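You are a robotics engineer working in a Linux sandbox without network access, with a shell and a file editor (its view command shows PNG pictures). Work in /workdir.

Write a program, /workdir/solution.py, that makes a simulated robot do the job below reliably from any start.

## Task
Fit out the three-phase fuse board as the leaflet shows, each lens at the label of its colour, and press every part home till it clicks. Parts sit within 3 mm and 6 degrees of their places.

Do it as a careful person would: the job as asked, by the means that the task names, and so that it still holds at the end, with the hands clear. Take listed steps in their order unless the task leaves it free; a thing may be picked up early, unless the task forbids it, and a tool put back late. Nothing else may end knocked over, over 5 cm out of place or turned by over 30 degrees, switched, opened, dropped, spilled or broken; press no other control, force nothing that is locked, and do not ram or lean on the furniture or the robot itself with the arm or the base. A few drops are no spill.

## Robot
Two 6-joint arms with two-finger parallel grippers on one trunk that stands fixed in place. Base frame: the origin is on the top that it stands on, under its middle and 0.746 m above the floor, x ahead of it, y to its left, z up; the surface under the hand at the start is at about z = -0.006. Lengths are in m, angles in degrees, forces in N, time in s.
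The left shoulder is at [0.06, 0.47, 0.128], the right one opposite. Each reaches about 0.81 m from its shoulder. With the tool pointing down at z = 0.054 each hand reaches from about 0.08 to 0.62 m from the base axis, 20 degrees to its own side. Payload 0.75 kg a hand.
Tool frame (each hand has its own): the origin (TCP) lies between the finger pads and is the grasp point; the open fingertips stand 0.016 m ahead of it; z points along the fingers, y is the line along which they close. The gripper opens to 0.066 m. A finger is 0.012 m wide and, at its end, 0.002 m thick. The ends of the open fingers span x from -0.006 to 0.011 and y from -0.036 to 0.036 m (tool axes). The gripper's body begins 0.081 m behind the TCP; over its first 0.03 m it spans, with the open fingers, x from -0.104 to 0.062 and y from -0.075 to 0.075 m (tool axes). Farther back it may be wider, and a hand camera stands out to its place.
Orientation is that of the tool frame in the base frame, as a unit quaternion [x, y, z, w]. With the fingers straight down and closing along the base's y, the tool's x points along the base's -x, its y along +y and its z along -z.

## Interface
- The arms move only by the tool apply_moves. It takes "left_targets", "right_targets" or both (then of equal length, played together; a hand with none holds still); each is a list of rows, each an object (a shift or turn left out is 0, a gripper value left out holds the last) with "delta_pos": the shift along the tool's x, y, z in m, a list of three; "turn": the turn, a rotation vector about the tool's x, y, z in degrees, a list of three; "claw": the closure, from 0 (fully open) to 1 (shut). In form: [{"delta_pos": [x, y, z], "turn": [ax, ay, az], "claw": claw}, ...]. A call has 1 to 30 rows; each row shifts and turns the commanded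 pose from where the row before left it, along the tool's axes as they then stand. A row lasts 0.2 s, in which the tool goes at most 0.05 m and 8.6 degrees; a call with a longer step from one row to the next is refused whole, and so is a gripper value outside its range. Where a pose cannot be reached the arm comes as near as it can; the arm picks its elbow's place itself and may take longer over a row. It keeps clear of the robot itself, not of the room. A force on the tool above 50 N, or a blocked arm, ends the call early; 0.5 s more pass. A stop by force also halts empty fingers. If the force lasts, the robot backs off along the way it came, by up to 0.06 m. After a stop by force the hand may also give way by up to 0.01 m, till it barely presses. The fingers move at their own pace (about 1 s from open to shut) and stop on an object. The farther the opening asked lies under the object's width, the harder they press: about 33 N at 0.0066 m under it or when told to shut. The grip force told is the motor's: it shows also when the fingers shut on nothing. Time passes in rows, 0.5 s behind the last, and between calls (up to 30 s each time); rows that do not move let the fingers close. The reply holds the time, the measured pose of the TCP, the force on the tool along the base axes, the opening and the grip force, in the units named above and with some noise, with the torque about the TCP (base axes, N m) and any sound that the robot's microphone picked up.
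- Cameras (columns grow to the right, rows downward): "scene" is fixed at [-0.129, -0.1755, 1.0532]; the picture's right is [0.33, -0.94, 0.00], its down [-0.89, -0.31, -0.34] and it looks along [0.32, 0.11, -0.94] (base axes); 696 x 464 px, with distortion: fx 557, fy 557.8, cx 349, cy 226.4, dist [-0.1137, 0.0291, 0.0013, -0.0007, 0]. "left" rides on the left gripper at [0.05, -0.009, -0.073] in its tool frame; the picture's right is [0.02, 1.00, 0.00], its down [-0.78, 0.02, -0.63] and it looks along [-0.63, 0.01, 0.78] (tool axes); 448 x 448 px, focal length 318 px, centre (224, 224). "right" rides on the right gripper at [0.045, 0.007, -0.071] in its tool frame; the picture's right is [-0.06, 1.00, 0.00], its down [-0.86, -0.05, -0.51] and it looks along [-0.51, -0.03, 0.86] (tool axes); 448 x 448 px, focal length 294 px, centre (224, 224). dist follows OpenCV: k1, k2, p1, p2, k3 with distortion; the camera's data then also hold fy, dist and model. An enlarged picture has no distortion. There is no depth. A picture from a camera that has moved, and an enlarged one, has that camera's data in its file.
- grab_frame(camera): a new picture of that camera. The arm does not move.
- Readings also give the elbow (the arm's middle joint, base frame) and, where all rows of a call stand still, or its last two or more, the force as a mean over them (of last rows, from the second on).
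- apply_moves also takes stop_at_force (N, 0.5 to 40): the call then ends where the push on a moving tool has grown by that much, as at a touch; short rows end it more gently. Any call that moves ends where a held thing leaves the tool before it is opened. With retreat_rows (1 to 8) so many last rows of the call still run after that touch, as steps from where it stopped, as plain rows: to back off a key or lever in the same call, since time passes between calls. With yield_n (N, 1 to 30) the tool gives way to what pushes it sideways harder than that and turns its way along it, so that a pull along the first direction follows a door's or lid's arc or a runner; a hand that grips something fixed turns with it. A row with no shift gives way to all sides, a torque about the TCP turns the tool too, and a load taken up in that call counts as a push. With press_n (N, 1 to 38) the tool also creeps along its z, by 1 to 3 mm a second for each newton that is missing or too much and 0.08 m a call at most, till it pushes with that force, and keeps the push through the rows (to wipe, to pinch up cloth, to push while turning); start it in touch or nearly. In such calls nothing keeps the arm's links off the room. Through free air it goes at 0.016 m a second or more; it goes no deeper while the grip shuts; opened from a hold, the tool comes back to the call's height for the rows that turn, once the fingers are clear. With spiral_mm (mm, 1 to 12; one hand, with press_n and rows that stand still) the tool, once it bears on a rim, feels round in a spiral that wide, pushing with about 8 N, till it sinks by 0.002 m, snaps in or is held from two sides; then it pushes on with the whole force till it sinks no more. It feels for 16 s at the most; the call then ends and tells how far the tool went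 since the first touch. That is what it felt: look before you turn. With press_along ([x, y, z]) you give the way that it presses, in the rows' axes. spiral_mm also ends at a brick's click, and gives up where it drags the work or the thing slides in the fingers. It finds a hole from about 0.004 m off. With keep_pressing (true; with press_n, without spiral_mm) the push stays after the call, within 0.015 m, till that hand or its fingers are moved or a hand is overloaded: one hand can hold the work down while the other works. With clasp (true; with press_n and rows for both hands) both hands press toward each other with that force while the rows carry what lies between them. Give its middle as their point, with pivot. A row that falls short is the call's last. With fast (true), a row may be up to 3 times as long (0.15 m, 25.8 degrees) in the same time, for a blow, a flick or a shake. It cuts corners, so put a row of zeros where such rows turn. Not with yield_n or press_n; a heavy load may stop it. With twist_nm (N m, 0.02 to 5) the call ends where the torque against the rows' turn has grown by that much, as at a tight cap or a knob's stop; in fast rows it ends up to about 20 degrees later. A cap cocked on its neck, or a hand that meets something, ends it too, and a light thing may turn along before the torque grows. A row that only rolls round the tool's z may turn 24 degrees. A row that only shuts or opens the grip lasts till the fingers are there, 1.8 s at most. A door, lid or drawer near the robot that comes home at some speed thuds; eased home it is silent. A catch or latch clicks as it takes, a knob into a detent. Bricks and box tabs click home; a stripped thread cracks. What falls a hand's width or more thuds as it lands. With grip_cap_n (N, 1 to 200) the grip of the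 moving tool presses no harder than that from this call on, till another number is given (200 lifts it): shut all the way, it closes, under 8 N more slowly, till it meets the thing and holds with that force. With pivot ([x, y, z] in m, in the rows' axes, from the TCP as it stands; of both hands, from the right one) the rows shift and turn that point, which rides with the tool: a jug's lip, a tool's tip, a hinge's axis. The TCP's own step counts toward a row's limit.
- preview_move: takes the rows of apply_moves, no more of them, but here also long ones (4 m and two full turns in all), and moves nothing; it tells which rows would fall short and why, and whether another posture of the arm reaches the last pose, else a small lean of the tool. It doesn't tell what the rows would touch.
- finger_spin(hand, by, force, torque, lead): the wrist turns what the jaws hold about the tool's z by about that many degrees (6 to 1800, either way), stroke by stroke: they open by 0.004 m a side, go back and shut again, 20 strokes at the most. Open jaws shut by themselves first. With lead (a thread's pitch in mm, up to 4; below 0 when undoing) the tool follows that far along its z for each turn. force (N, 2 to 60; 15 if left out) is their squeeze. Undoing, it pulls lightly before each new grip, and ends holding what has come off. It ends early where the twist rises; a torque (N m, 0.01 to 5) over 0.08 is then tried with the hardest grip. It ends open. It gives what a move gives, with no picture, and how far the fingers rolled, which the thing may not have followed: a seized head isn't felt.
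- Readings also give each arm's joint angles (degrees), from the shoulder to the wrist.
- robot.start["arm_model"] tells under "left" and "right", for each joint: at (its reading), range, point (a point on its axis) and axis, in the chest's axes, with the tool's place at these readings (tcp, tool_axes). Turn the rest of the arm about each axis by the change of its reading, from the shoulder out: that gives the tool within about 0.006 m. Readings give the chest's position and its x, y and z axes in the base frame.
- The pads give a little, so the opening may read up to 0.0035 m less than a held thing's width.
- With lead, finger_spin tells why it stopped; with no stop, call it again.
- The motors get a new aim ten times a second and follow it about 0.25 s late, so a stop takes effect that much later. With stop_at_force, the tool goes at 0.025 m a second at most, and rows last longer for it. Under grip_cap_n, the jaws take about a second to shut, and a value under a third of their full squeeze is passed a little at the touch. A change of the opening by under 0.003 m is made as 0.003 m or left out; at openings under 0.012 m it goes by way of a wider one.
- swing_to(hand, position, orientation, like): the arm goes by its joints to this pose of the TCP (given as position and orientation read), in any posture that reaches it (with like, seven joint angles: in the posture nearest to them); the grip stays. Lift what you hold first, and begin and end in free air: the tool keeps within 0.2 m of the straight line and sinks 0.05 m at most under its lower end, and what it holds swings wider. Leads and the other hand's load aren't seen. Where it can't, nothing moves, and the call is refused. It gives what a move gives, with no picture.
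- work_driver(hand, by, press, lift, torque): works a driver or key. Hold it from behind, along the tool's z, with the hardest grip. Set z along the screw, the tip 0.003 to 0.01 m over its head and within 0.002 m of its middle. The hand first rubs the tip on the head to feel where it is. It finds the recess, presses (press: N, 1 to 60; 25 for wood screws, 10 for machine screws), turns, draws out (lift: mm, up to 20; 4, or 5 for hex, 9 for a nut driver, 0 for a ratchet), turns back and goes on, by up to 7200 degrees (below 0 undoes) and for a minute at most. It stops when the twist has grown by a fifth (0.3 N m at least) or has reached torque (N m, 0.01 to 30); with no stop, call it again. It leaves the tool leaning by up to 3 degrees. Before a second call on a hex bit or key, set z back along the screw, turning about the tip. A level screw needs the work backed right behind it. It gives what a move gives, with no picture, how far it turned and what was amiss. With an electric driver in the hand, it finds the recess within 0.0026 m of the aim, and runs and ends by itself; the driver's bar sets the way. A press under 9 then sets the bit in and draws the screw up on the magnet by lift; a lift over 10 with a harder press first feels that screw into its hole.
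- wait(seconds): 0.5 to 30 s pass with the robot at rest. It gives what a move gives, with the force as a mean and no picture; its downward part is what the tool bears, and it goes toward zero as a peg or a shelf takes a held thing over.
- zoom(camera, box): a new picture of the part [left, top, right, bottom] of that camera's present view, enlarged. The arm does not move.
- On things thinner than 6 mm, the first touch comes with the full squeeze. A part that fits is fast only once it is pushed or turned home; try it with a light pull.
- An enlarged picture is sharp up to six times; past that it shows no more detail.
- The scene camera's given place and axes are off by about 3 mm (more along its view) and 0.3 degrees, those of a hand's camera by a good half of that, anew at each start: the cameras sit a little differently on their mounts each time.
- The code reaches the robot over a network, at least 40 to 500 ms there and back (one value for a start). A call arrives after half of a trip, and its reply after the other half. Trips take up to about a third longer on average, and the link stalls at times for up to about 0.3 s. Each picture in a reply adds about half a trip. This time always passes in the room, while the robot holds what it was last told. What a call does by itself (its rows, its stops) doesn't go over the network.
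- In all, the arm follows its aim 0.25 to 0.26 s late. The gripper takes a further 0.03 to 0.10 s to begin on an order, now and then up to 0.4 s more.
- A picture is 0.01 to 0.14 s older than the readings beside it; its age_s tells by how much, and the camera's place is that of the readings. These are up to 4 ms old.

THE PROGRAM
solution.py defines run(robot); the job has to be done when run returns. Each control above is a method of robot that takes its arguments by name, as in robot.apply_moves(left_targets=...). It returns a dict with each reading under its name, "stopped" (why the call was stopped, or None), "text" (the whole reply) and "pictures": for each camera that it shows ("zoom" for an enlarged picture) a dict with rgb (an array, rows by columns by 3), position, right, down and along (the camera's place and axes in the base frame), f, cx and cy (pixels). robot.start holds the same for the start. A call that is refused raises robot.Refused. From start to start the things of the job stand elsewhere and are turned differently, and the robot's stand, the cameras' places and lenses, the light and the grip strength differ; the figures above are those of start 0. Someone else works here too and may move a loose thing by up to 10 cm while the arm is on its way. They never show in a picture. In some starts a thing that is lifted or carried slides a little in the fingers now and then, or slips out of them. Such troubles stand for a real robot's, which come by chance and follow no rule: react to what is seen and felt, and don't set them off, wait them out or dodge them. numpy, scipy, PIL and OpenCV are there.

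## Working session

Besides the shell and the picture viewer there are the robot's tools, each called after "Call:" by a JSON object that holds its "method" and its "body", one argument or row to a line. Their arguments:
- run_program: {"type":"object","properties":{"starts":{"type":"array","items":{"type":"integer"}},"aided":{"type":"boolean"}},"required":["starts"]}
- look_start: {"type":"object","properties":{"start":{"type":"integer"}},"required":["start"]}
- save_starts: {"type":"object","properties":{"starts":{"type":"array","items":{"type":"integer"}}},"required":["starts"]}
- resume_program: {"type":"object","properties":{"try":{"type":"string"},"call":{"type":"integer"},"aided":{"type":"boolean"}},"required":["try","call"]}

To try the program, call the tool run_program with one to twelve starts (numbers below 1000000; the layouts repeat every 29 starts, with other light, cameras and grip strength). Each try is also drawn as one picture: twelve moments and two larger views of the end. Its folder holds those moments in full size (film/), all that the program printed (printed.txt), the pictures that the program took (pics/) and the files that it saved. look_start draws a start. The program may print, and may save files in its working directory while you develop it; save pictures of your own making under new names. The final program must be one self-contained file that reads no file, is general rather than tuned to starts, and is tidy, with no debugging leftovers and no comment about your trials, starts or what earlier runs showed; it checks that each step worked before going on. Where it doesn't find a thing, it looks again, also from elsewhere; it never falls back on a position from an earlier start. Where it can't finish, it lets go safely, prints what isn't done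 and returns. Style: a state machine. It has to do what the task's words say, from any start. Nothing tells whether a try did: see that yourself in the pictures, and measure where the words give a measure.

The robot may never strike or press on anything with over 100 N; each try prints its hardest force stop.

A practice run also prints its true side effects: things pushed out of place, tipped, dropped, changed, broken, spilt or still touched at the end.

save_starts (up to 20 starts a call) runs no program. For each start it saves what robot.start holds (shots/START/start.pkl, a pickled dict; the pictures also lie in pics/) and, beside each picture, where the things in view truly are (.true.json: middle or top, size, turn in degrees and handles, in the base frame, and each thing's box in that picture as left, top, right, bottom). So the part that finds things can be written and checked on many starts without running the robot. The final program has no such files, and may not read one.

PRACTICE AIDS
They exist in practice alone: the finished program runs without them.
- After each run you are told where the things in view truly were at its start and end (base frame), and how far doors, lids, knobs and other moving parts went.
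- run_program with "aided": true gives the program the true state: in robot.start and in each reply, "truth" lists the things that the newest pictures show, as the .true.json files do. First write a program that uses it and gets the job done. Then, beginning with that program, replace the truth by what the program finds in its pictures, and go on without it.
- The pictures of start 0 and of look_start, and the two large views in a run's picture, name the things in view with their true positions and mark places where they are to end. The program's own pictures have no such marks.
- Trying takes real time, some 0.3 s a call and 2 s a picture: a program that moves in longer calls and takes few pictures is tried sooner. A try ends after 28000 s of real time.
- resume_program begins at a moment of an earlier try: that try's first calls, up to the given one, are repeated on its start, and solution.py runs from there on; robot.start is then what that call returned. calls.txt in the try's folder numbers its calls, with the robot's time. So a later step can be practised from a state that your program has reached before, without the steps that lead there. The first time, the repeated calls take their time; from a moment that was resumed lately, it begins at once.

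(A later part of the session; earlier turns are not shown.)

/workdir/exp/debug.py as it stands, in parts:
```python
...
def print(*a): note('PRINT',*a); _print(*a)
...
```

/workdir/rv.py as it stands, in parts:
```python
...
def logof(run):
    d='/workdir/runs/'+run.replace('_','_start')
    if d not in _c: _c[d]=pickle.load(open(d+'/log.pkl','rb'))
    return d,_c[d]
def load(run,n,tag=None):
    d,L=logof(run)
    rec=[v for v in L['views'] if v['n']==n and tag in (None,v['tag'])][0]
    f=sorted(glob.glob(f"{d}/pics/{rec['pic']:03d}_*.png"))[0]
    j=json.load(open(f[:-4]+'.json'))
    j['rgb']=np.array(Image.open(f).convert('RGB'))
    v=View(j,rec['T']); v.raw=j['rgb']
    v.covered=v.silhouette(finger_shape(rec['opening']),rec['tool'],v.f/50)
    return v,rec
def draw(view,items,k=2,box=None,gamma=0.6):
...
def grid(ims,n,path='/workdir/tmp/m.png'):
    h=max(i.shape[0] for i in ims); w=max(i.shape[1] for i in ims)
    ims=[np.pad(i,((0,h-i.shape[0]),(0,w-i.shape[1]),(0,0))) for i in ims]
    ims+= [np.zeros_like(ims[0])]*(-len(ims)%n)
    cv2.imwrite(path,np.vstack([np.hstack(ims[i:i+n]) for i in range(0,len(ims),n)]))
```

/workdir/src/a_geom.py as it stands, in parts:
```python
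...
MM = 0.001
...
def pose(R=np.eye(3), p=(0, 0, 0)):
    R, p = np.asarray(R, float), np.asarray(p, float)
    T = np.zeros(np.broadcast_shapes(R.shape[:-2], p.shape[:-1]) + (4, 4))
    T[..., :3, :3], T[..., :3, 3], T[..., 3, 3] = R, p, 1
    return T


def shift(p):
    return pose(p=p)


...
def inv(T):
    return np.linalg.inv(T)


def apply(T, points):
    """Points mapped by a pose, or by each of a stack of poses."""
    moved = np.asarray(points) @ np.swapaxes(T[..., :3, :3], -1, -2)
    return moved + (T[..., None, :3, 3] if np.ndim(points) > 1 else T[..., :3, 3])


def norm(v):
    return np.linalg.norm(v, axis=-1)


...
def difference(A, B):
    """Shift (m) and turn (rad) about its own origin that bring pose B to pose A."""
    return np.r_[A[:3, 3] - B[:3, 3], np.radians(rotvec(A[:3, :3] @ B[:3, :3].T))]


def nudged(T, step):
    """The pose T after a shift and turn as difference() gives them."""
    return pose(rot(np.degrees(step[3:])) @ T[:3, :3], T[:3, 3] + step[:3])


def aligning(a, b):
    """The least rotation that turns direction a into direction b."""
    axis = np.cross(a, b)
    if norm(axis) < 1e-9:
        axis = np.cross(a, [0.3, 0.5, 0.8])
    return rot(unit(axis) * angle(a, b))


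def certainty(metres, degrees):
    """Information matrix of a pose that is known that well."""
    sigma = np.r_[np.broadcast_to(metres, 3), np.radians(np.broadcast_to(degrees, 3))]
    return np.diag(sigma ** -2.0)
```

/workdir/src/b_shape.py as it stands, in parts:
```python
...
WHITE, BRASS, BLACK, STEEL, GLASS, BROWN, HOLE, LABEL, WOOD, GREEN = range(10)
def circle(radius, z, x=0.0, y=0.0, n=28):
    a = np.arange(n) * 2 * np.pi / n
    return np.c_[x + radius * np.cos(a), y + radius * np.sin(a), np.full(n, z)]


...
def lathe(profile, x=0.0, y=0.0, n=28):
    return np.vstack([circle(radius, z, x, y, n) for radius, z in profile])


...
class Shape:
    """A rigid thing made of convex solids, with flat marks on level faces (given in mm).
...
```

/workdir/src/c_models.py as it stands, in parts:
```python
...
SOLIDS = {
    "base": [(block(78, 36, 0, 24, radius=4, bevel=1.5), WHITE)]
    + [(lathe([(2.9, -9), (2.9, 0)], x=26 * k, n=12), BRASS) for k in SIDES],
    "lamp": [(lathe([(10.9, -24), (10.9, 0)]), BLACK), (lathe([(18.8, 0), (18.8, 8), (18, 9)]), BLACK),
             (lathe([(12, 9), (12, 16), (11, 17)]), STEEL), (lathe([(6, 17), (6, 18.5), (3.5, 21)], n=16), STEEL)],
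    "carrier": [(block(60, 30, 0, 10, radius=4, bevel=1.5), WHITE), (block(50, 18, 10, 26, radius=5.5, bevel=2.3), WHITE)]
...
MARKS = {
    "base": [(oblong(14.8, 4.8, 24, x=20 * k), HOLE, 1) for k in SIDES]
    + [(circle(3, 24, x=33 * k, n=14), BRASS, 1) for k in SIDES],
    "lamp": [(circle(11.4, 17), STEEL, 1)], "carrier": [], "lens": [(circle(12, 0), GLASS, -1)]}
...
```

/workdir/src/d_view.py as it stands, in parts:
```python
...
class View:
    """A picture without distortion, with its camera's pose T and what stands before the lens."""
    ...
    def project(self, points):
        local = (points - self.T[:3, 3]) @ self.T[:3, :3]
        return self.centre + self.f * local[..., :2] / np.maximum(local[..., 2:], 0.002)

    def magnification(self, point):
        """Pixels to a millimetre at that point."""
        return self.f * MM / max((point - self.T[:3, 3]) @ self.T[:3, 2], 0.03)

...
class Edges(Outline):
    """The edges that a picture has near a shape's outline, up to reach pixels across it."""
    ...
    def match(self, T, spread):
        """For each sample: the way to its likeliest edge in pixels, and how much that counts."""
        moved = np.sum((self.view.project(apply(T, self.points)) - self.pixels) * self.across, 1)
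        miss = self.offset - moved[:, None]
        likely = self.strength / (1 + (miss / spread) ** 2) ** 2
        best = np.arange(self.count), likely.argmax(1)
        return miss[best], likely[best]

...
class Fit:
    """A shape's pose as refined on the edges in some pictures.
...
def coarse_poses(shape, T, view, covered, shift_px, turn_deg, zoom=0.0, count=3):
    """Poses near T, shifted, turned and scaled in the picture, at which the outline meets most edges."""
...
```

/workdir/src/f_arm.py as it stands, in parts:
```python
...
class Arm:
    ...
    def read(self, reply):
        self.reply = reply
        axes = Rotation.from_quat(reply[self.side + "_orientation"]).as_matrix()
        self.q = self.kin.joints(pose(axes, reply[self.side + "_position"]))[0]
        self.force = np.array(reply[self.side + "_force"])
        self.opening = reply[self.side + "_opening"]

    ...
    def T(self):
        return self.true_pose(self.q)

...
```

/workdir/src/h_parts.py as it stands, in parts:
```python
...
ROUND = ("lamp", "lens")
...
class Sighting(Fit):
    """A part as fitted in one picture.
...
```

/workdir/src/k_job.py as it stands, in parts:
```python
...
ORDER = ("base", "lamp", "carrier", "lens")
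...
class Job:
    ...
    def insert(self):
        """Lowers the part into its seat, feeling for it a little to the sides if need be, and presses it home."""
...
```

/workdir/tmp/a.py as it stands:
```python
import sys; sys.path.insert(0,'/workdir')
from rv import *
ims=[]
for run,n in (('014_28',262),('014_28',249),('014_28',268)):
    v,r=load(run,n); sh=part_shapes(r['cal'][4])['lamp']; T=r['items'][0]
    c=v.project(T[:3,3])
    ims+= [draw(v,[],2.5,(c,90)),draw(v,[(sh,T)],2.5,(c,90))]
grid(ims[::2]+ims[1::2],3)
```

View /workdir/tmp/m.png

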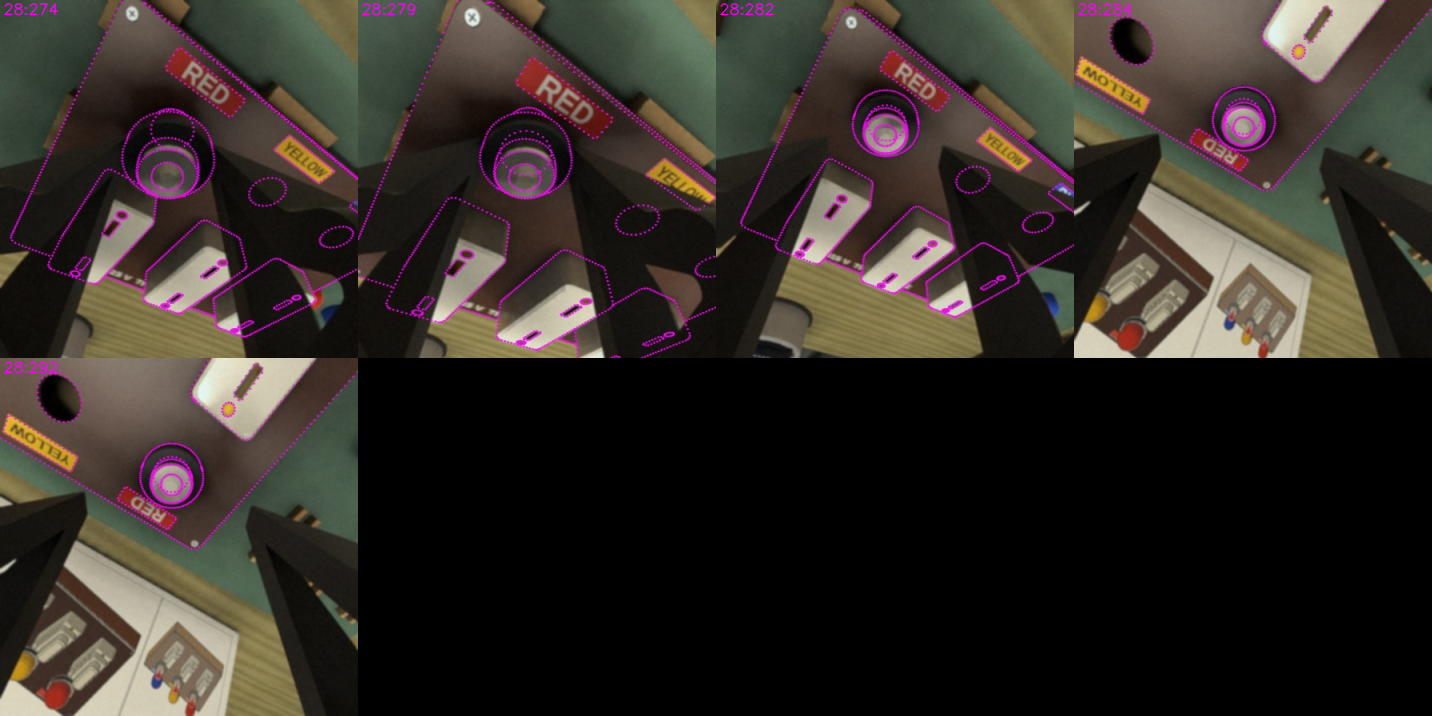

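```bash
cd /workdir && ls runs/014_start28/pics | grep png | tr '\n' ' ' | cut -c1-1500; ls runs/014_start28 | grep -v "^v0"; du -sh runs; df -h . | tail -1
```

```text
000_left.png 000_right.png 000_scene.png 002_left.png 004_right.png 007_left.png 009_left.png 012_left.png 014_left.png 018_right.png 021_right.png 023_right.png 026_right.png 027_zoom.png 028_zoom.png 029_zoom.png 030_zoom.png 031_zoom.png 033_zoom.png 034_zoom.png 035_zoom.png 036_zoom.png 041_left.png 042_zoom.png 043_zoom.png 044_zoom.png 045_zoom.png 050_right.png 051_zoom.png 052_zoom.png 053_zoom.png 054_zoom.png 058_left.png 059_zoom.png 060_zoom.png 061_zoom.png 063_zoom.png 064_zoom.png 065_zoom.png 066_zoom.png 068_zoom.png 072_right.png 073_zoom.png 074_zoom.png 075_zoom.png 077_zoom.png 078_zoom.png 079_zoom.png 080_zoom.png 084_left.png 091_left.png 1001_right.png 1005_right.png 1013_right.png 101_right.png 1029_right.png 1032_left.png 1038_left.png 1045_left.png 1052_left.png 108_right.png 111_right.png 115_right.png 127_right.png 131_left.png 138_left.png 140_left.png 144_left.png 156_left.png 159_left.png 165_left.png 167_left.png 172_left.png 182_left.png 185_left.png 192_left.png 200_left.png 206_left.png 214_left.png 221_left.png 228_left.png 235_left.png 237_left.png 241_left.png 254_left.png 257_right.png 264_right.png 266_right.png 270_right.png 283_right.png 285_right.png 291_right.png 299_right.png 305_right.png 313_right.png 319_right.png 327_right.png 333_right.png 340_right.png 347_right.png 354_right.png 360_right.png 368_right.png 374_right.png 382_right.png 388_right.png 395_right.png 402_right.png 409_right.png 415_right.png 423_right.png 429_r
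calls.txt
film
film.png
log.pkl
log.txt
pics
printed.txt
solution.py
1.2G	runs
/dev/vda        252G  2.7G   79G   4% /
```

```bash
cd /workdir && python3 - <<'EOF'
import re
s=open('rv.py').read()
s=s.replace("""f=sorted(glob.glob(f"{d}/pics/{rec['pic']:03d}_*.png"))[0]""","""f=sorted(glob.glob(f"{d}/pics/*.png"),key=lambda f:int(os.path.basename(f).split('_')[0]))[2+rec['pic']]""")
open('rv.py','w').write(s)
EOF
python3 tmp/a.py
```

```text
(no output)
```

View /workdir/tmp/m.png

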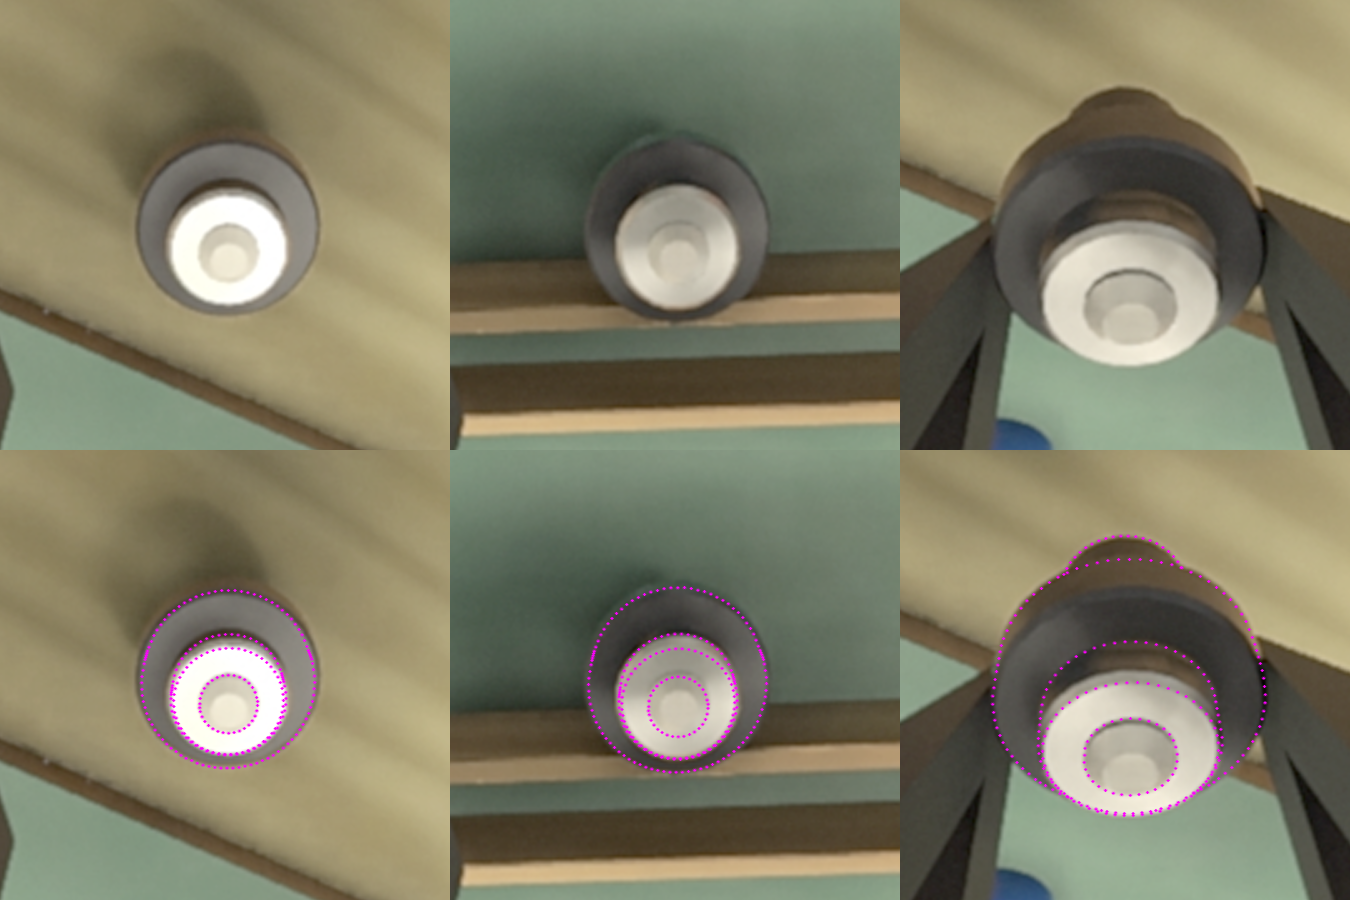

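```bash
cd /workdir && cat src/b_shape.py; cat ed.py
```

```text
# ---------------------------------------------------------------- shapes

WHITE, BRASS, BLACK, STEEL, GLASS, BROWN, HOLE, LABEL, WOOD, GREEN = range(10)


def circle(radius, z, x=0.0, y=0.0, n=28):
    a = np.arange(n) * 2 * np.pi / n
    return np.c_[x + radius * np.cos(a), y + radius * np.sin(a), np.full(n, z)]


def oblong(length, width, z, x=0.0, y=0.0, radius=0.0):
    """Outline of a level rectangle with rounded corners."""
    points = []
    for k, (sx, sy) in enumerate([(1, 1), (-1, 1), (-1, -1), (1, -1)]):
        for a in np.radians(90 * k + np.linspace(0, 90, 4 if radius else 1)):
            points.append([x + sx * (length / 2 - radius) + radius * np.cos(a),
                           y + sy * (width / 2 - radius) + radius * np.sin(a), z])
    return np.array(points)


def block(length, width, low, high, x=0.0, y=0.0, radius=0.0, bevel=0.0):
    rings = [oblong(length, width, z, x, y, radius) for z in (low, high - bevel)]
    if bevel:
        rings.append(oblong(length - 2 * bevel, width - 2 * bevel, high, x, y, radius - bevel))
    return np.vstack(rings)


def lathe(profile, x=0.0, y=0.0, n=28):
    return np.vstack([circle(radius, z, x, y, n) for radius, z in profile])


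def frustum(*levels):
    """Corners of a solid given as (z, x from, x to, y from, y to) at some levels."""
    return np.array([(x, y, z) for z, x0, x1, y0, y1 in levels for x in (x0, x1) for y in (y0, y1)], float)


class Shape:
    """A rigid thing made of convex solids, with flat marks on level faces (given in mm).

    A solid is (points, material); a mark is (outline, material, side), with side +1 for a
    mark that is seen from above and -1 for one that is seen from below.
    """

    def __init__(self, solids, marks=(), scale=1.0, spacing=1.5):
        k = scale * MM
        self.corners, self.planes, self.materials = [], [], []
        self.marks = [(np.asarray(outline) * k, material, side) for outline, material, side in marks]
        edges = []
        for points, material in solids:
            hull = ConvexHull(np.asarray(points, float))
            normals = hull.equations[:, :3]
            self.corners.append(hull.points[hull.vertices] * k)
            self.planes.append(np.unique(hull.equations.round(5), axis=0) * [1, 1, 1, k])
            self.materials.append(material)
            for face, slot in np.argwhere(hull.neighbors > np.arange(len(normals))[:, None]):
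                one, two = normals[face], normals[hull.neighbors[face, slot]]
                if one @ two < 0.99999:
                    a, b = hull.points[np.delete(hull.simplices[face], slot)]
                    edges.append((a, b, one, two, one + two, material, len(self.planes) - 1))
        for outline, material, side in marks:
            for a, b in zip(outline, np.roll(outline, -1, 0)):
                edges.append((a, b, side * Z, 0 * Z, np.cross(b - a, Z), material, -1))
        a, b, one, two, out, material, owner = map(np.array, zip(*edges))
        counts = np.maximum(1, np.round(norm(b - a) / spacing)).astype(int)
        which = np.repeat(np.arange(len(a)), counts)
        along = np.concatenate([(np.arange(n) + 0.5) / n for n in counts])
        self.point = (a[which] + along[:, None] * (b - a)[which]) * k
        self.tangent = ((b - a) / counts[:, None])[which] * k
        self.faces = np.stack([one[which], two[which]])
        self.outward, self.material, self.owner = out[which], material[which], owner[which]
        everything = np.vstack(self.corners)
        self.hull = everything[ConvexHull(everything).vertices]
        self.middle = (everything.min(0) + everything.max(0)) / 2
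        self.radius = norm(everything - self.middle).max()

    def hits(self, eye, points):
        """For each solid, where the rays from eye (0) through the points (1) enter it."""
        entries = np.full((len(self.planes), len(points)), np.inf)
        rays = points - eye
        directions = unit(rays)
        for entry, planes, corners in zip(entries, self.planes, self.corners):
            middle = corners.mean(0)
            near = np.flatnonzero(norm(np.cross(directions, middle - eye)) < norm(corners - middle).max())
            height = planes[:, :3] @ eye + planes[:, 3]
            slope = rays[near] @ planes[:, :3].T + 1e-15
            t = -height / slope
            enter = np.where(slope < 0, t, 0).max(1, initial=0)
            leave = np.where(slope > 0, t, np.inf).min(1, initial=np.inf)
            entry[near] = np.where(enter < leave, enter, np.inf)
        return entries

    def outline(self, eye):
        """Edge samples that show from eye, and the material behind each (-1: none of its own)."""
        facing = np.sum(self.faces * unit(eye - self.point), -1)
        index = np.flatnonzero(np.where(self.owner < 0, facing[0] > 0.15, facing[0] * facing[1] < 0))
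        entries = self.hits(eye, self.point[index])
        entries[np.arange(len(entries))[:, None] == self.owner[index]] = np.inf
        first = entries.min(0)
        behind = np.where(np.isfinite(first), np.array(self.materials)[entries.argmin(0)], -1)
        shows = (1 - first) * norm(eye - self.point[index]) < 0.3 * MM
        return index[shows], behind[shows]
def edit(p,*pairs):
    p='/workdir/src/'+p; s=open(p).read()
    for a,b in pairs:
        assert s.count(a)==1,(p,a,s.count(a))
        s=s.replace(a,b)
    open(p,'w').write(s)
def cut(p,a,b,new):
    p='/workdir/src/'+p; s=open(p).read(); i=s.index(a); j=s.index(b,i) if b else len(s); open(p,'w').write(s[:i]+new+s[j:])
```

```bash
cd /workdir && ls runs | tr '\n' ' '; cat src/e_kin.py | head -40; cat > exp/t_lamp.py <<'EOF'
import sys; sys.path.insert(0,'/workdir')
import rv
from rv import *
import re
def pairs(run):
    d,L=logof(run); out=[]
    kind=None; n=None
    for l in open(d+'/log.txt'):
        w=l.split()
        if w[0]=='choose': kind=w[1]; last=None
        if w[0]=='refit': ch=np.array(re.findall(r'\[([^\]]*)\]',l)[0].split(),float); last=ch
        if len(w)>3 and w[2]=='STATE':
            if w[3]=='grasp': n=int(w[0])
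            if w[3]=='route' and n and int(w[0])-n==5: out.append((kind,n,int(w[0])+1,ch)); n=None
    return out
def readpose(r,side): return pose(Rotation.from_quat(r[side+'_orientation']).as_matrix(),r[side+'_position'])
data=[]
for d in sorted(glob.glob('/workdir/runs/01[34]_start*')):
    run=os.path.basename(d).replace('_start','_')
    if not os.path.exists(d+'/log.pkl'): continue
    _,L=logof(run); cnt={}
    for kind,n,m,ch in pairs(run):
        try: v,r=load(run,n,'refit'); h,rh=load(run,m,'hold')
        except IndexError: continue
        key=(kind,tuple(np.round(r['items'][0][:2,3]/0.03)))
        cnt[key]=cnt.get(key,0)+1
        if cnt[key]>2: continue
        side=L['log'][n-1][1]['camera']
        A=readpose(L['log'][m-3][2],side); B=readpose(L['log'][m-2][2],side)
        close=pose(A[:3,:3]@B[:3,:3].T@rh['tool'][:3,:3],rh['tool'][:3,3]+A[:3,3]-B[:3,3])
        data.append(dict(run=run,kind=kind,n=n,m=m,v=v,r=r,h=h,rh=rh,close=close,ch=ch))
pickle.dump([{k:(x.__dict__ if isinstance(x,View) else x) for k,x in e.items()} for e in data],open('/workdir/tmp/pairs.pkl','wb'))
print(len(data),{k:sum(e['kind']==k for e in data) for k in ORDER})
EOF
python3 exp/t_lamp.py
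```

```text
003_start2 004_start12 005_start9 006_start1 006_start23 007_start1 007_start23 008_start3 008_start4 008_start5 009_start4 009_start5 010_start0 011_start12 011_start14 011_start16 011_start19 011_start20 011_start21 011_start22 011_start28 011_start31 011_start34 011_start35 011_start4 012_start0 012_start14 012_start28 013_start0 013_start14 014_start0 014_start14 014_start16 014_start28 014_start4 014_start9 

# ---------------------------------------------------------------- kinematics

DOWN = np.diag([-1.0, 1.0, -1.0])
LINK_TO_TOOL = np.array([[0, 0, 1.0], [0, 1, 0], [-1, 0, 0]])


def about(axis, degrees):
    return rot(np.asarray(degrees, float)[..., None] * axis)


class Kinematics:
    """One arm's six joints (degrees): waist, shoulder, elbow, forearm roll, wrist bend, tool roll."""

    LIVE = [0, 1, 3, 4, 5, 6]

    def __init__(self, model, chest):
        point, axis, at = (np.array(model[key])[self.LIVE] for key in ("point", "axis", "at"))
        upper, fore, hand = point[2] - point[1], point[4] - point[2], model["tcp"] - point[4]
        self.shoulder = point[1] + chest
        self.lengths = norm(np.array([upper, fore, hand]))
        self.sign = np.sign([axis[0, 2], 1, 1, axis[3] @ fore, 1, axis[5] @ hand])
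        self.crook = np.degrees(np.arctan2(upper @ np.cross(axis[1], Z), upper[2])) - at[1]
        self.limits = np.array(model["range"])[self.LIVE]

    def chain(self, q):
        """The tool's pose, and a point on each joint's axis and that axis."""
        q = np.asarray(q, float)
        waist = about(Z, q[..., 0])
        upper = waist @ about(Y, q[..., 1] + self.crook - 90)
        fore = waist @ about(Y, q[..., 1] + q[..., 2] - 90) @ about(X, q[..., 3])
        hand = fore @ about(Y, q[..., 4]) @ about(X, q[..., 5])
        elbow = self.shoulder + self.lengths[0] * upper[..., 0]
        wrist = elbow + self.lengths[1] * fore[..., 0]
        shoulder = np.broadcast_to(self.shoulder, elbow.shape)
        points = np.stack([shoulder, shoulder, elbow, wrist, wrist, wrist], -2)
        axes = np.stack([waist[..., 2], waist[..., 1], waist[..., 1], fore[..., 0], fore[..., 1], hand[..., 0]], -2)
        return pose(hand @ LINK_TO_TOOL, wrist + self.lengths[2] * hand[..., 0]), points, axes

107 {'base': 26, 'lamp': 30, 'carrier': 36, 'lens': 15}
```

```bash
cd /workdir && cat > exp/t_lamp2.py <<'EOF'
import sys; sys.path.insert(0,'/workdir')
import rv
from rv import *
def mk(d): v=View.__new__(View); v.__dict__=d; return v
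data=[{k:(mk(x) if k in 'vh' else x) for k,x in e.items()} for e in pickle.load(open('/workdir/tmp/pairs.pkl','rb'))]
def test(kind,marks=None,solids=None,zs=0.01,mul=1.0,verbose=False):
    res=[]
    for e in data:
        if e['kind']!=kind: continue
        sh=Shape(solids or SOLIDS[kind],MARKS[kind] if marks is None else marks,e['r']['cal'][4]*mul)
        T0=shift(-e['ch']*MM)@e['r']['items'][0]; v=e['v']
        if kind in ROUND and T0[2,2]>0.98: T0=pose(aligning(T0[:3,2],Z)@T0[:3,:3],T0[:3,3])
        size=v.magnification(apply(T0,sh.middle))
        prior=certainty([0.01,0.01,zs],3 if kind in ROUND else 8)
        poses=[T0]+coarse_poses(sh,T0,v,v.covered,16*size,0 if kind in ROUND else 12,0.07)
        s=max((Sighting(kind,sh,T,v,prior,expected=pose(T[:3,:3],[*T[:2,3],T0[2,3]]) if zs<0.01 else None) for T in poses),key=lambda s:s.evidence)
        axes=np.kron(np.eye(2),e['rh']['tool'][:3,:3]); w=2 if kind in ROUND else 0.6
        hs=Sighting(kind,sh,e['rh']['items'][0],e['h'],axes@certainty(np.array([2.5,0.3,2.5])*MM,[w,2.5,w])@axes.T)
        a=inv(e['close'])@s.T; b=inv(e['rh']['tool'])@hs.T
        res.append(np.r_[(a-b)[:3,3]/MM,np.degrees(np.cross(b[:3,2],a[:3,2]))[:2],(s.T-T0)[2,3]/MM,s.score,hs.score])
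        if verbose: print(e['run'],e['n'],res[-1])
    res=np.array(res); print(kind,'mean',res.mean(0),'sd',res.std(0),'max',np.abs(res).max(0)[:3])
if __name__=='__main__':
    test('lamp')
    for f,s in (((18.4,9),(11.4,17)),((18.5,8.7),(11.8,16.6)),((18.7,8.5),(11.9,16.4)),((18.2,9),(11.8,16.6))):
        print(f,s); test('lamp',[(circle(*f),BLACK,1),(circle(*s),STEEL,1)])
    for k in ('base','carrier','lens'): test(k); test(k,mul=1.011)
EOF
python3 exp/t_lamp2.py
```

```text
lamp mean [-0.63  0.24  1.05 -0.23 -1.24 -3.91  0.87  0.85] sd [1.25 0.81 2.36 0.98 1.67 4.25 0.05 0.05] max [3.37 1.99 6.92]
(18.4, 9) (11.4, 17)
lamp mean [ 0.51  0.22 -1.4  -0.14 -0.87 -1.37  0.88  0.83] sd [1.03 0.84 1.31 0.85 1.95 3.26 0.05 0.06] max [3.86 2.09 4.42]
(18.5, 8.7) (11.8, 16.6)
lamp mean [ 0.31  0.2  -0.73 -0.24 -0.53 -2.25  0.89  0.83] sd [1.3  0.85 1.72 0.79 2.02 3.64 0.04 0.06] max [5.18 2.06 5.61]
(18.7, 8.5) (11.9, 16.4)
lamp mean [ 0.05  0.22 -0.1  -0.28 -0.28 -2.85  0.9   0.85] sd [1.33 0.84 1.82 0.87 1.45 3.68 0.04 0.06] max [4.92 2.03 5.04]
(18.2, 9) (11.8, 16.6)
lamp mean [ 0.57  0.2  -1.27 -0.19 -0.48 -1.75  0.88  0.81] sd [1.54 0.83 2.03 0.74 1.64 3.59 0.04 0.06] max [5.88 2.08 6.79]
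base mean [-0.03 -0.13 -0.44 -0.13 -0.29 -2.38  0.99  0.95] sd [0.77 0.85 0.86 0.63 1.04 1.25 0.02 0.05] max [1.51 2.18 2.35]
base mean [-0.13 -0.13  0.15 -0.15 -0.45 -3.88  0.99  0.95] sd [0.82 0.89 0.86 0.7  1.04 1.21 0.02 0.04] max [1.52 2.51 1.93]
carrier mean [ 0.42 -0.06 -0.87  0.03  0.19 -1.76  0.94  0.85] sd [1.09 1.24 1.05 0.26 1.66 1.36 0.05 0.11] max [2.81 2.89 3.87]
carrier mean [ 0.36 -0.04 -0.27  0.02  0.14 -2.83  0.93  0.85] sd [1.1  1.25 1.09 0.25 1.6  1.46 0.05 0.12] max [2.95 2.93 3.72]
lens mean [ 0.13  0.48 -1.14  0.   -0.26 -4.19  0.98  0.98] sd [0.73 1.3  0.9  0.81 1.03 1.24 0.03 0.01] max [1.72 3.26 2.91]
lens mean [ 0.06  0.52 -0.4  -0.06 -0.36 -5.76  0.99  0.98] sd [0.76 1.29 0.96 1.01 0.88 1.24 0.03 0.02] max [1.72 3.24 2.31]
```

```bash
cd /workdir && cat > tmp/a.py <<'EOF'
import sys; sys.path.insert(0,'/workdir/exp')
from t_lamp2 import *
for f,s in (((18.4,9),(11.9,16.3)),((18.6,8.8),(11.9,16.3)),((18.6,8.8),(11.4,17)),((18.8,8.3),(12,16.2)),((18.8,8.3),(11.4,17))):
    print(f,s); test('lamp',[(circle(*f),BLACK,1),(circle(*s),STEEL,1)],mul=1.005)
test('lamp',[(circle(18.6,8.8),BLACK,1),(circle(11.9,16.3),STEEL,1)],verbose=True)
ims=[]
for e in [e for e in data if e['kind']=='lamp'][::4]:
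    sh=Shape(SOLIDS['lamp'],[(circle(18.6,8.8),BLACK,1),(circle(11.9,16.3),STEEL,1)],e['r']['cal'][4])
    axes=np.kron(np.eye(2),e['rh']['tool'][:3,:3]); w=2
    hs=Sighting('lamp',sh,e['rh']['items'][0],e['h'],axes@certainty(np.array([2.5,0.3,2.5])*MM,[w,2.5,w])@axes.T)
    ims.append(draw(e['h'],[(sh,hs.T)],2.4,(e['h'].project(hs.T[:3,3]),80)))
grid(ims,4)
EOF
python3 tmp/a.py
```

```text
(18.4, 9) (11.9, 16.3)
lamp mean [ 0.2   0.21 -0.25 -0.25 -0.12 -2.92  0.89  0.82] sd [1.05 0.85 1.76 0.76 1.54 3.69 0.04 0.06] max [3.03 2.09 4.51]
(18.6, 8.8) (11.9, 16.3)
lamp mean [ 0.02  0.22  0.14 -0.25 -0.04 -3.27  0.89  0.84] sd [1.08 0.84 1.76 0.69 1.48 3.73 0.04 0.05] max [2.54 2.11 4.43]
(18.6, 8.8) (11.4, 17)
lamp mean [ 0.16  0.22 -0.37 -0.15 -1.03 -2.76  0.88  0.84] sd [0.79 0.77 1.24 0.82 1.69 3.47 0.05 0.06] max [1.94 1.99 2.47]
(18.8, 8.3) (12, 16.2)
lamp mean [-0.33  0.23  0.79 -0.34 -0.25 -3.81  0.9   0.86] sd [1.08 0.82 1.87 0.84 1.53 3.76 0.04 0.05] max [2.04 2.04 5.05]
(18.8, 8.3) (11.4, 17)
lamp mean [-0.06  0.23  0.18 -0.16 -0.89 -3.27  0.88  0.85] sd [1.02 0.78 1.6  0.73 1.32 3.58 0.04 0.06] max [3.15 1.97 3.89]
014_0 182 [ 0.2   0.63 -1.51 -0.21 -0.69 -0.88  0.87  0.81]
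014_0 209 [-0.12 -0.88 -0.92  0.02  0.15  9.56  0.92  0.87]
014_0 237 [-1.06 -0.69 -1.34 -0.06 -0.08 -2.94  0.9   0.81]
014_14 178 [-1.16 -0.03 -1.37 -0.52 -0.35 -3.77  0.95  0.93]
014_14 202 [-0.12  0.6   0.22 -1.29 -0.87 -2.66  0.87  0.81]
014_14 215 [ 1.5   0.58 -0.29  0.05 -0.1  -5.22  0.93  0.77]
014_14 257 [ 0.2  -1.22 -1.11  1.06 -0.38 -3.97  0.9   0.86]
014_16 250 [-0.44  0.41  1.52  0.36 -2.8  -5.09  0.82  0.81]
014_16 263 [-0.23  0.63 -0.61  0.3  -0.83 -0.89  0.87  0.82]
014_16 276 [ 0.63 -0.48 -1.52  0.16 -0.6  -0.56  0.88  0.84]
014_16 487 [ 0.64 -0.08 -1.16 -1.96  0.3   8.21  0.87  0.83]
014_16 542 [ 1.88 -0.8  -1.52  1.26  5.19  0.17  0.93  0.91]
014_16 555 [-0.1  -0.08 -0.95  0.04  0.23 -0.97  0.89  0.84]
014_28 157 [-1.56  0.02  2.54 -0.16  0.59 -7.4   0.84  0.84]
014_28 170 [-0.41 -0.67 -0.62 -0.12 -0.43 -3.29  0.88  0.84]
014_28 183 [-0.02  0.2  -0.35  0.07 -0.97 -4.66  0.89  0.86]
014_28 196 [ 0.39  0.19 -0.76  0.02 -0.75 -4.31  0.9   0.83]
014_28 223 [ 0.42  0.49 -1.2  -1.05  0.98 -4.73  0.92  0.73]
014_28 249 [-0.26  0.81  0.67 -0.96  0.92 -4.61  0.87  0.8 ]
014_28 262 [-1.26  1.83  2.89 -0.9  -0.   -4.81  0.88  0.86]
014_28 275 [-1.11  1.98  2.98  0.4   0.31 -4.92  0.88  0.83]
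014_28 483 [ 1.57  1.   -0.96  0.09  0.12 -1.28  0.88  0.84]
014_28 860 [ 2.58  1.62 -2.56 -0.03  1.25 -1.38  0.85  0.77]
014_4 154 [-0.74 -1.69  0.54  0.52 -1.3  -5.24  0.93  0.85]
014_4 182 [ 2.61  0.98 -2.32 -0.86 -3.4  -5.32  0.85  0.73]
014_4 227 [ 0.34  0.37 -1.02 -0.31 -1.13 -1.76  0.9   0.76]
014_9 159 [-1.15  0.19  1.35 -1.1  -1.83 -2.16  0.99  0.96]
014_9 187 [ 0.16 -0.23 -0.78  0.25  0.37 -3.29  0.9   0.86]
014_9 201 [-0.15  0.3  -1.34  0.13 -0.83 -1.28  0.91  0.91]
014_9 230 [-0.3  -0.15  4.39 -1.93  2.76 -8.61  0.97  0.93]
lamp mean [ 0.1   0.19 -0.24 -0.22 -0.14 -2.6   0.89  0.84] sd [1.05 0.83 1.64 0.74 1.51 3.69 0.04 0.06] max [2.61 1.98 4.39]
```

View /workdir/tmp/m.png

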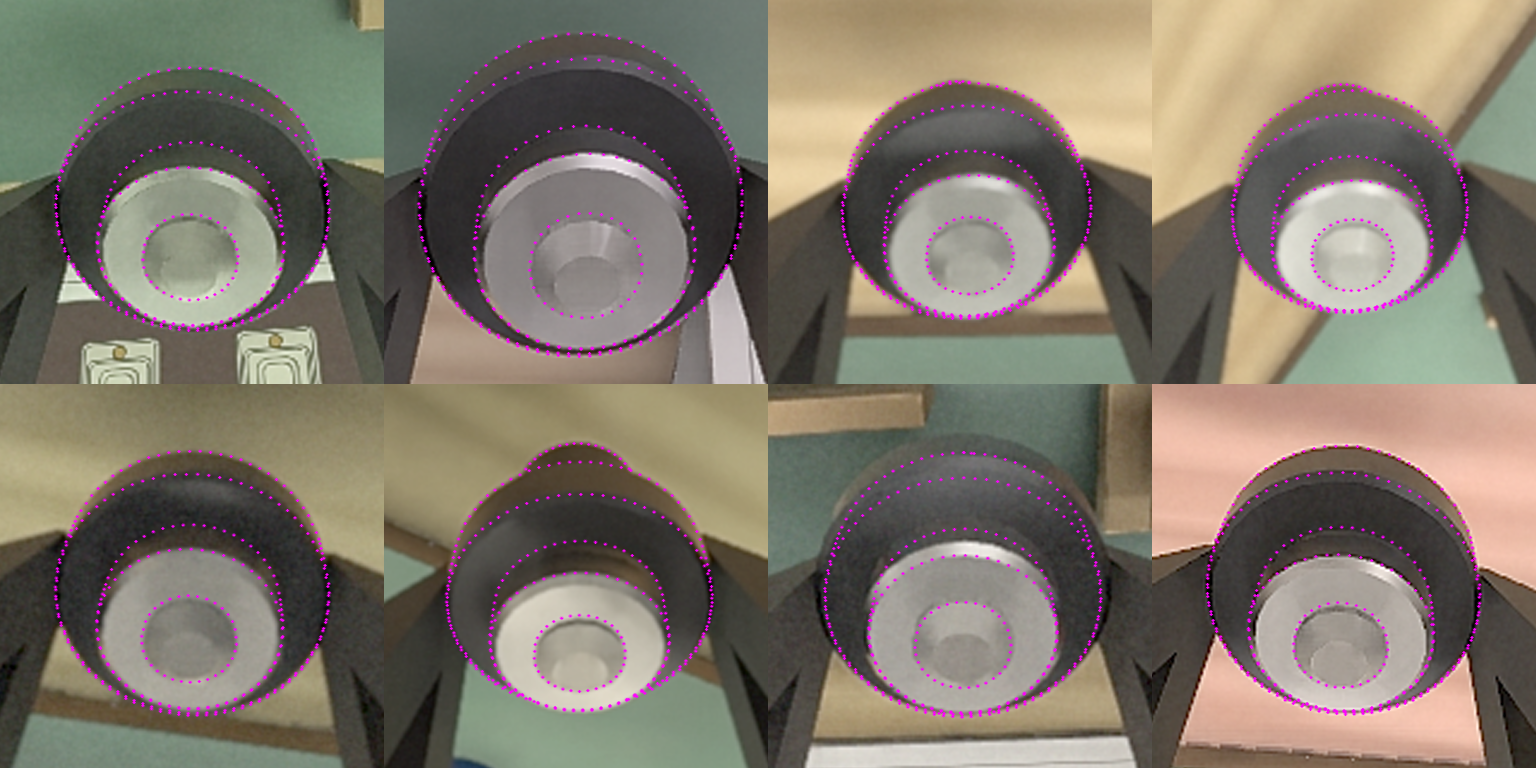

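```bash
cd /workdir && cat > tmp/a.py <<'EOF'
import sys; sys.path.insert(0,'/workdir/exp')
from t_lamp2 import *
def model(p):
    R1,b1,h1,R2,b2,h2,r3,r4=p
    solids=[(lathe([(10.9,-24),(10.9,0)]),BLACK),(lathe([(R1,0),(R1,h1-b1),(R1-b1,h1)]),BLACK),(lathe([(R2,h1),(R2,h2-b2),(R2-b2,h2)]),STEEL),(lathe([(r3,h2),(r3-0.4,h2+2),(r4,21)],n=16),STEEL)]
    marks=[(circle(R1,h1-b1),BLACK,1),(circle(R1-b1,h1),BLACK,1),(circle(R2,h2-b2),STEEL,1),(circle(R2-b2,h2),BLACK,1),(circle(r4,21),BLACK,1)]
    return solids,marks
p=np.array([18.9,1.2,9,12,1.2,17,5.5,3.3])
L=[e for e in data if e['kind']=='lamp']
def fit(e,sh,multi):
    axes=np.kron(np.eye(2),e['rh']['tool'][:3,:3]); w=2; T=e.get('T',e['rh']['items'][0])
    pr=axes@certainty(np.array([2.5,0.5,2.5])*MM,[w,2.5,w])@axes.T
    st=[shift(axes[:3,:3]@np.array([x,0,z])*MM)@T for x in (-1.5,0,1.5) for z in (-3,0,3)] if multi else [T]
    s=max((Fit(sh,S,[e['h']],pr,(6,4,3) if multi else (3,)) for S in st),key=lambda s:s.support); e['T']=s.T; return s
for it in range(3):
    rows={}
    for e in L:
        sh=Shape(*model(p),e['r']['cal'][4]*1.011); s=fit(e,sh,it<2); ed=Edges(sh,s.T,e['h'],e['h'].covered,3); miss,lk=ed.match(s.T,2.0)
        P=ed.points/MM/(e['r']['cal'][4]*1.011); r=norm(P[:,:2]); mg=e['h'].magnification(s.T[:3,3])
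        for ri,zi,m,l,a in zip(r,P[:,2],miss/mg,lk,ed.across):
            rows.setdefault((round(ri),round(zi),'up' if a[1]<-0.7 else 'dn' if a[1]>0.7 else 'side'),[]).append((m,l))
for k in sorted(rows):
    a=np.array(rows[k])
    if len(a)>60: print(k,len(a),'miss %.2f'%np.average(a[:,0],weights=a[:,1]+1e-9),'lik %.2f'%a[:,1].mean())
ims=[]
for e in L[::4]:
    sh=Shape(*model(p),e['r']['cal'][4]*1.011,spacing=3)
    ims.append(draw(e['h'],[(sh,e['T'])],2.4,(e['h'].project(e['T'][:3,3]),80)))
grid(ims,4)
EOF
python3 tmp/a.py
```

```text
(3, 21, 'dn') 247 miss 0.12 lik 0.54
(3, 21, 'side') 365 miss 0.16 lik 0.37
(3, 21, 'up') 232 miss 0.12 lik 0.39
(5, 17, 'side') 159 miss 0.39 lik 0.36
(5, 17, 'up') 118 miss 0.04 lik 0.53
(5, 19, 'dn') 116 miss 0.02 lik 0.39
(5, 19, 'side') 67 miss 0.57 lik 0.19
(11, -24, 'up') 104 miss 0.00 lik 0.89
(11, 17, 'dn') 496 miss 0.20 lik 0.70
(11, 17, 'side') 743 miss 0.27 lik 0.59
(11, 17, 'up') 422 miss 0.09 lik 0.66
(12, 9, 'side') 254 miss -0.11 lik 0.41
(12, 9, 'up') 378 miss -0.10 lik 0.39
(12, 16, 'dn') 970 miss -0.02 lik 0.88
(12, 16, 'side') 1230 miss -0.13 lik 0.56
(12, 16, 'up') 462 miss -0.03 lik 0.94
(18, 9, 'dn') 700 miss 0.13 lik 0.69
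(18, 9, 'side') 362 miss 0.27 lik 0.46
(18, 9, 'up') 612 miss 0.20 lik 0.35
(19, 0, 'side') 260 miss -0.09 lik 0.79
(19, 0, 'up') 543 miss -0.01 lik 0.85
(19, 8, 'dn') 1409 miss -0.08 lik 0.80
(19, 8, 'side') 484 miss -0.03 lik 0.82
(19, 8, 'up') 681 miss -0.05 lik 0.79
```

View /workdir/tmp/m.png

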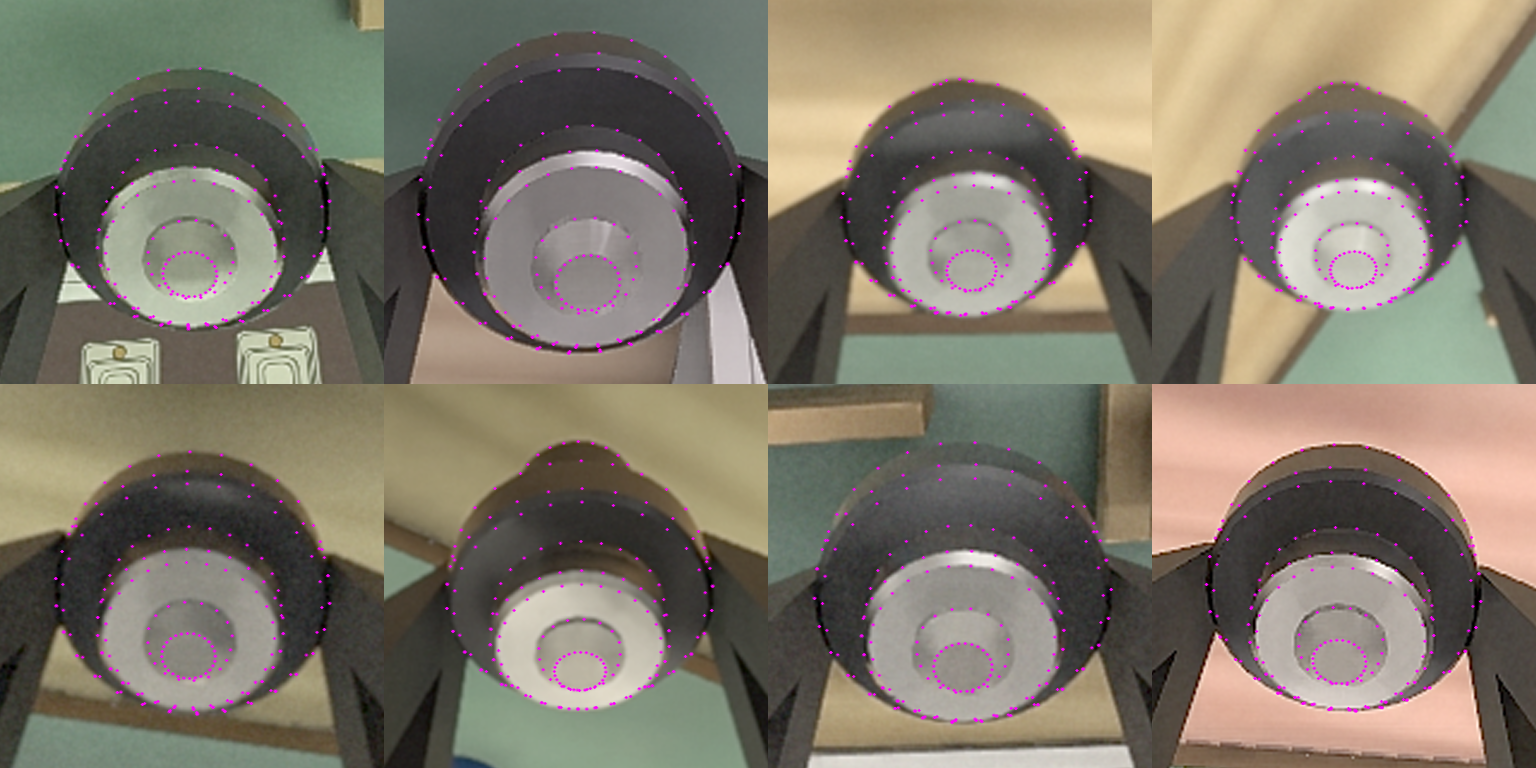

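```bash
cd /workdir && cat > tmp/b.py <<'EOF'
import sys; sys.path.insert(0,'/workdir/exp')
from t_lamp2 import *
solids=[(lathe([(10.9,-24),(10.9,0)]),BLACK),(lathe([(18.85,0),(18.85,7.8),(17.8,9)]),BLACK),(lathe([(11.95,9),(11.95,15.8),(11,17)]),STEEL),(lathe([(5.7,17),(5.3,19),(3.4,21)],n=16),STEEL)]
A,B,C,D=(circle(18.85,7.8),BLACK,1),(circle(17.8,9),BLACK,1),(circle(11.95,15.8),STEEL,1),(circle(11,17),BLACK,1)
L=[e for e in data if e['kind']=='lamp']
for e in L:
    axes=np.kron(np.eye(2),e['rh']['tool'][:3,:3]); e['pr']=axes@certainty(np.array([2.5,0.3,2.5])*MM,[2,2.5,2])@axes.T
    sh=Shape(solids,[A,B,C,D,(circle(3.4,21),BLACK,1)],e['r']['cal'][4]); T=e['rh']['items'][0]
    for _ in range(2): T=max((Fit(sh,shift(axes[:3,:3]@np.array([x,0,z])*MM)@T,[e['h']],e['pr'],(6,4,3)) for x in (-1.5,0,1.5) for z in (-3,0,3)),key=lambda s:s.support).T
    e['T']=T
for name,marks in (('AC',[A,C]),('ACD',[A,C,D]),('ABCD',[A,B,C,D])):
  for offs in (((0,0),),((0,0),(1.5,1.2),(-1.5,-1.2)),((0,0),(1.7,-2.5),(-1.7,2.5)),((0,0),(2,0),(-2,0),(0,2.5),(0,-2.5))):
    rng=np.random.default_rng(0); res=[]
    for e in L:
        sh=Shape(solids,marks,e['r']['cal'][4]); R=e['rh']['tool'][:3,:3]
        for _ in range(3):
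            T=nudged(e['T'],np.r_[R@(rng.normal(size=3)*[1.3,0.1,1.8])*MM,R@np.radians(rng.normal(size=3)*[0.7,2,0])])
            s=max((Sighting('lamp',sh,shift(R@np.array([x,0,z])*MM)@T,e['h'],e['pr'],expected=T) for x,z in offs),key=lambda s:s.score)
            d=difference(s.T,e['T']); res.append(np.r_[R.T@d[:3]/MM,np.degrees(R.T@d[3:])[:2],norm((apply(inv(e['T'])@s.T,-0.024*Z))[:2])/MM,s.score])
    res=np.array(res); print(name,len(offs),'mean',res.mean(0),'sd',res.std(0),'max',np.abs(res).max(0)[:6])
  test('lamp',marks,solids)
EOF
python3 tmp/b.py
```

```text
AC 1 mean [-0.36  0.01  0.42 -0.06 -0.05  0.44  0.85] sd [0.66 0.08 0.69 0.46 1.14 0.81 0.08] max [2.91 0.42 3.76 1.49 5.3  4.08]
AC 3 mean [-0.24  0.01  0.4  -0.04 -0.12  0.29  0.87] sd [0.42 0.07 0.53 0.38 1.03 0.46 0.04] max [1.74 0.36 2.35 1.37 5.07 3.25]
AC 3 mean [-0.32  0.01  0.42 -0.07 -0.13  0.42  0.86] sd [0.62 0.08 0.64 0.4  1.35 0.92 0.06] max [3.5  0.43 3.74 1.35 8.36 7.03]
AC 5 mean [-0.25  0.01  0.4  -0.04 -0.13  0.3   0.87] sd [0.42 0.07 0.53 0.38 1.05 0.47 0.04] max [1.74 0.36 2.35 1.37 5.09 3.26]
lamp mean [-0.25  0.23  0.38 -0.35 -0.1  -2.73  0.91  0.86] sd [0.93 0.76 1.52 1.08 1.66 3.6  0.03 0.04] max [2.1  2.01 3.95]
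ACD 1 mean [-0.21  0.    0.17 -0.04 -0.11  0.34  0.85] sd [0.57 0.07 0.52 0.3  1.16 0.86 0.08] max [2.76 0.42 3.44 1.44 7.26 5.79]
ACD 3 mean [-0.11  0.    0.15  0.01 -0.06  0.21  0.87] sd [0.31 0.04 0.32 0.18 0.68 0.44 0.04] max [1.72 0.24 1.98 0.69 3.69 2.36]
ACD 3 mean [-0.19  0.01  0.19 -0.04 -0.11  0.32  0.86] sd [0.54 0.07 0.53 0.26 1.23 0.88 0.06] max [3.27 0.42 3.44 1.25 8.39 6.8 ]
ACD 5 mean [-0.11  0.    0.15  0.   -0.07  0.21  0.87] sd [0.32 0.04 0.33 0.18 0.68 0.45 0.04] max [1.73 0.22 1.99 0.6  3.76 2.39]
lamp mean [-0.16  0.23  0.11 -0.35 -0.13 -2.23  0.87  0.87] sd [0.9  0.78 1.48 0.79 1.23 3.49 0.04 0.04] max [1.97 1.96 4.2 ]
ABCD 1 mean [-0.06  0.01 -0.03 -0.03 -0.19  0.3   0.84] sd [0.51 0.05 0.49 0.21 1.11 0.87 0.07] max [3.23 0.3  3.19 1.23 8.39 6.76]
ABCD 3 mean [ 0.01  0.   -0.03 -0.02 -0.03  0.12  0.85] sd [0.09 0.03 0.13 0.12 0.37 0.22 0.04] max [0.67 0.21 1.02 0.43 3.21 2.  ]
ABCD 3 mean [-0.05  0.   -0.05 -0.03 -0.16  0.25  0.84] sd [0.43 0.05 0.29 0.14 1.05 0.83 0.06] max [3.32 0.3  1.91 0.58 8.45 6.88]
ABCD 5 mean [ 0.01  0.01 -0.03 -0.02 -0.03  0.12  0.85] sd [0.1  0.03 0.13 0.12 0.4  0.24 0.04] max [0.78 0.21 1.02 0.43 3.44 2.2 ]
lamp mean [ 0.27  0.23 -0.99 -0.24  0.01 -1.02  0.84  0.84] sd [0.83 0.79 0.89 0.74 1.06 3.07 0.04 0.05] max [3.21 2.1  3.97]
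```

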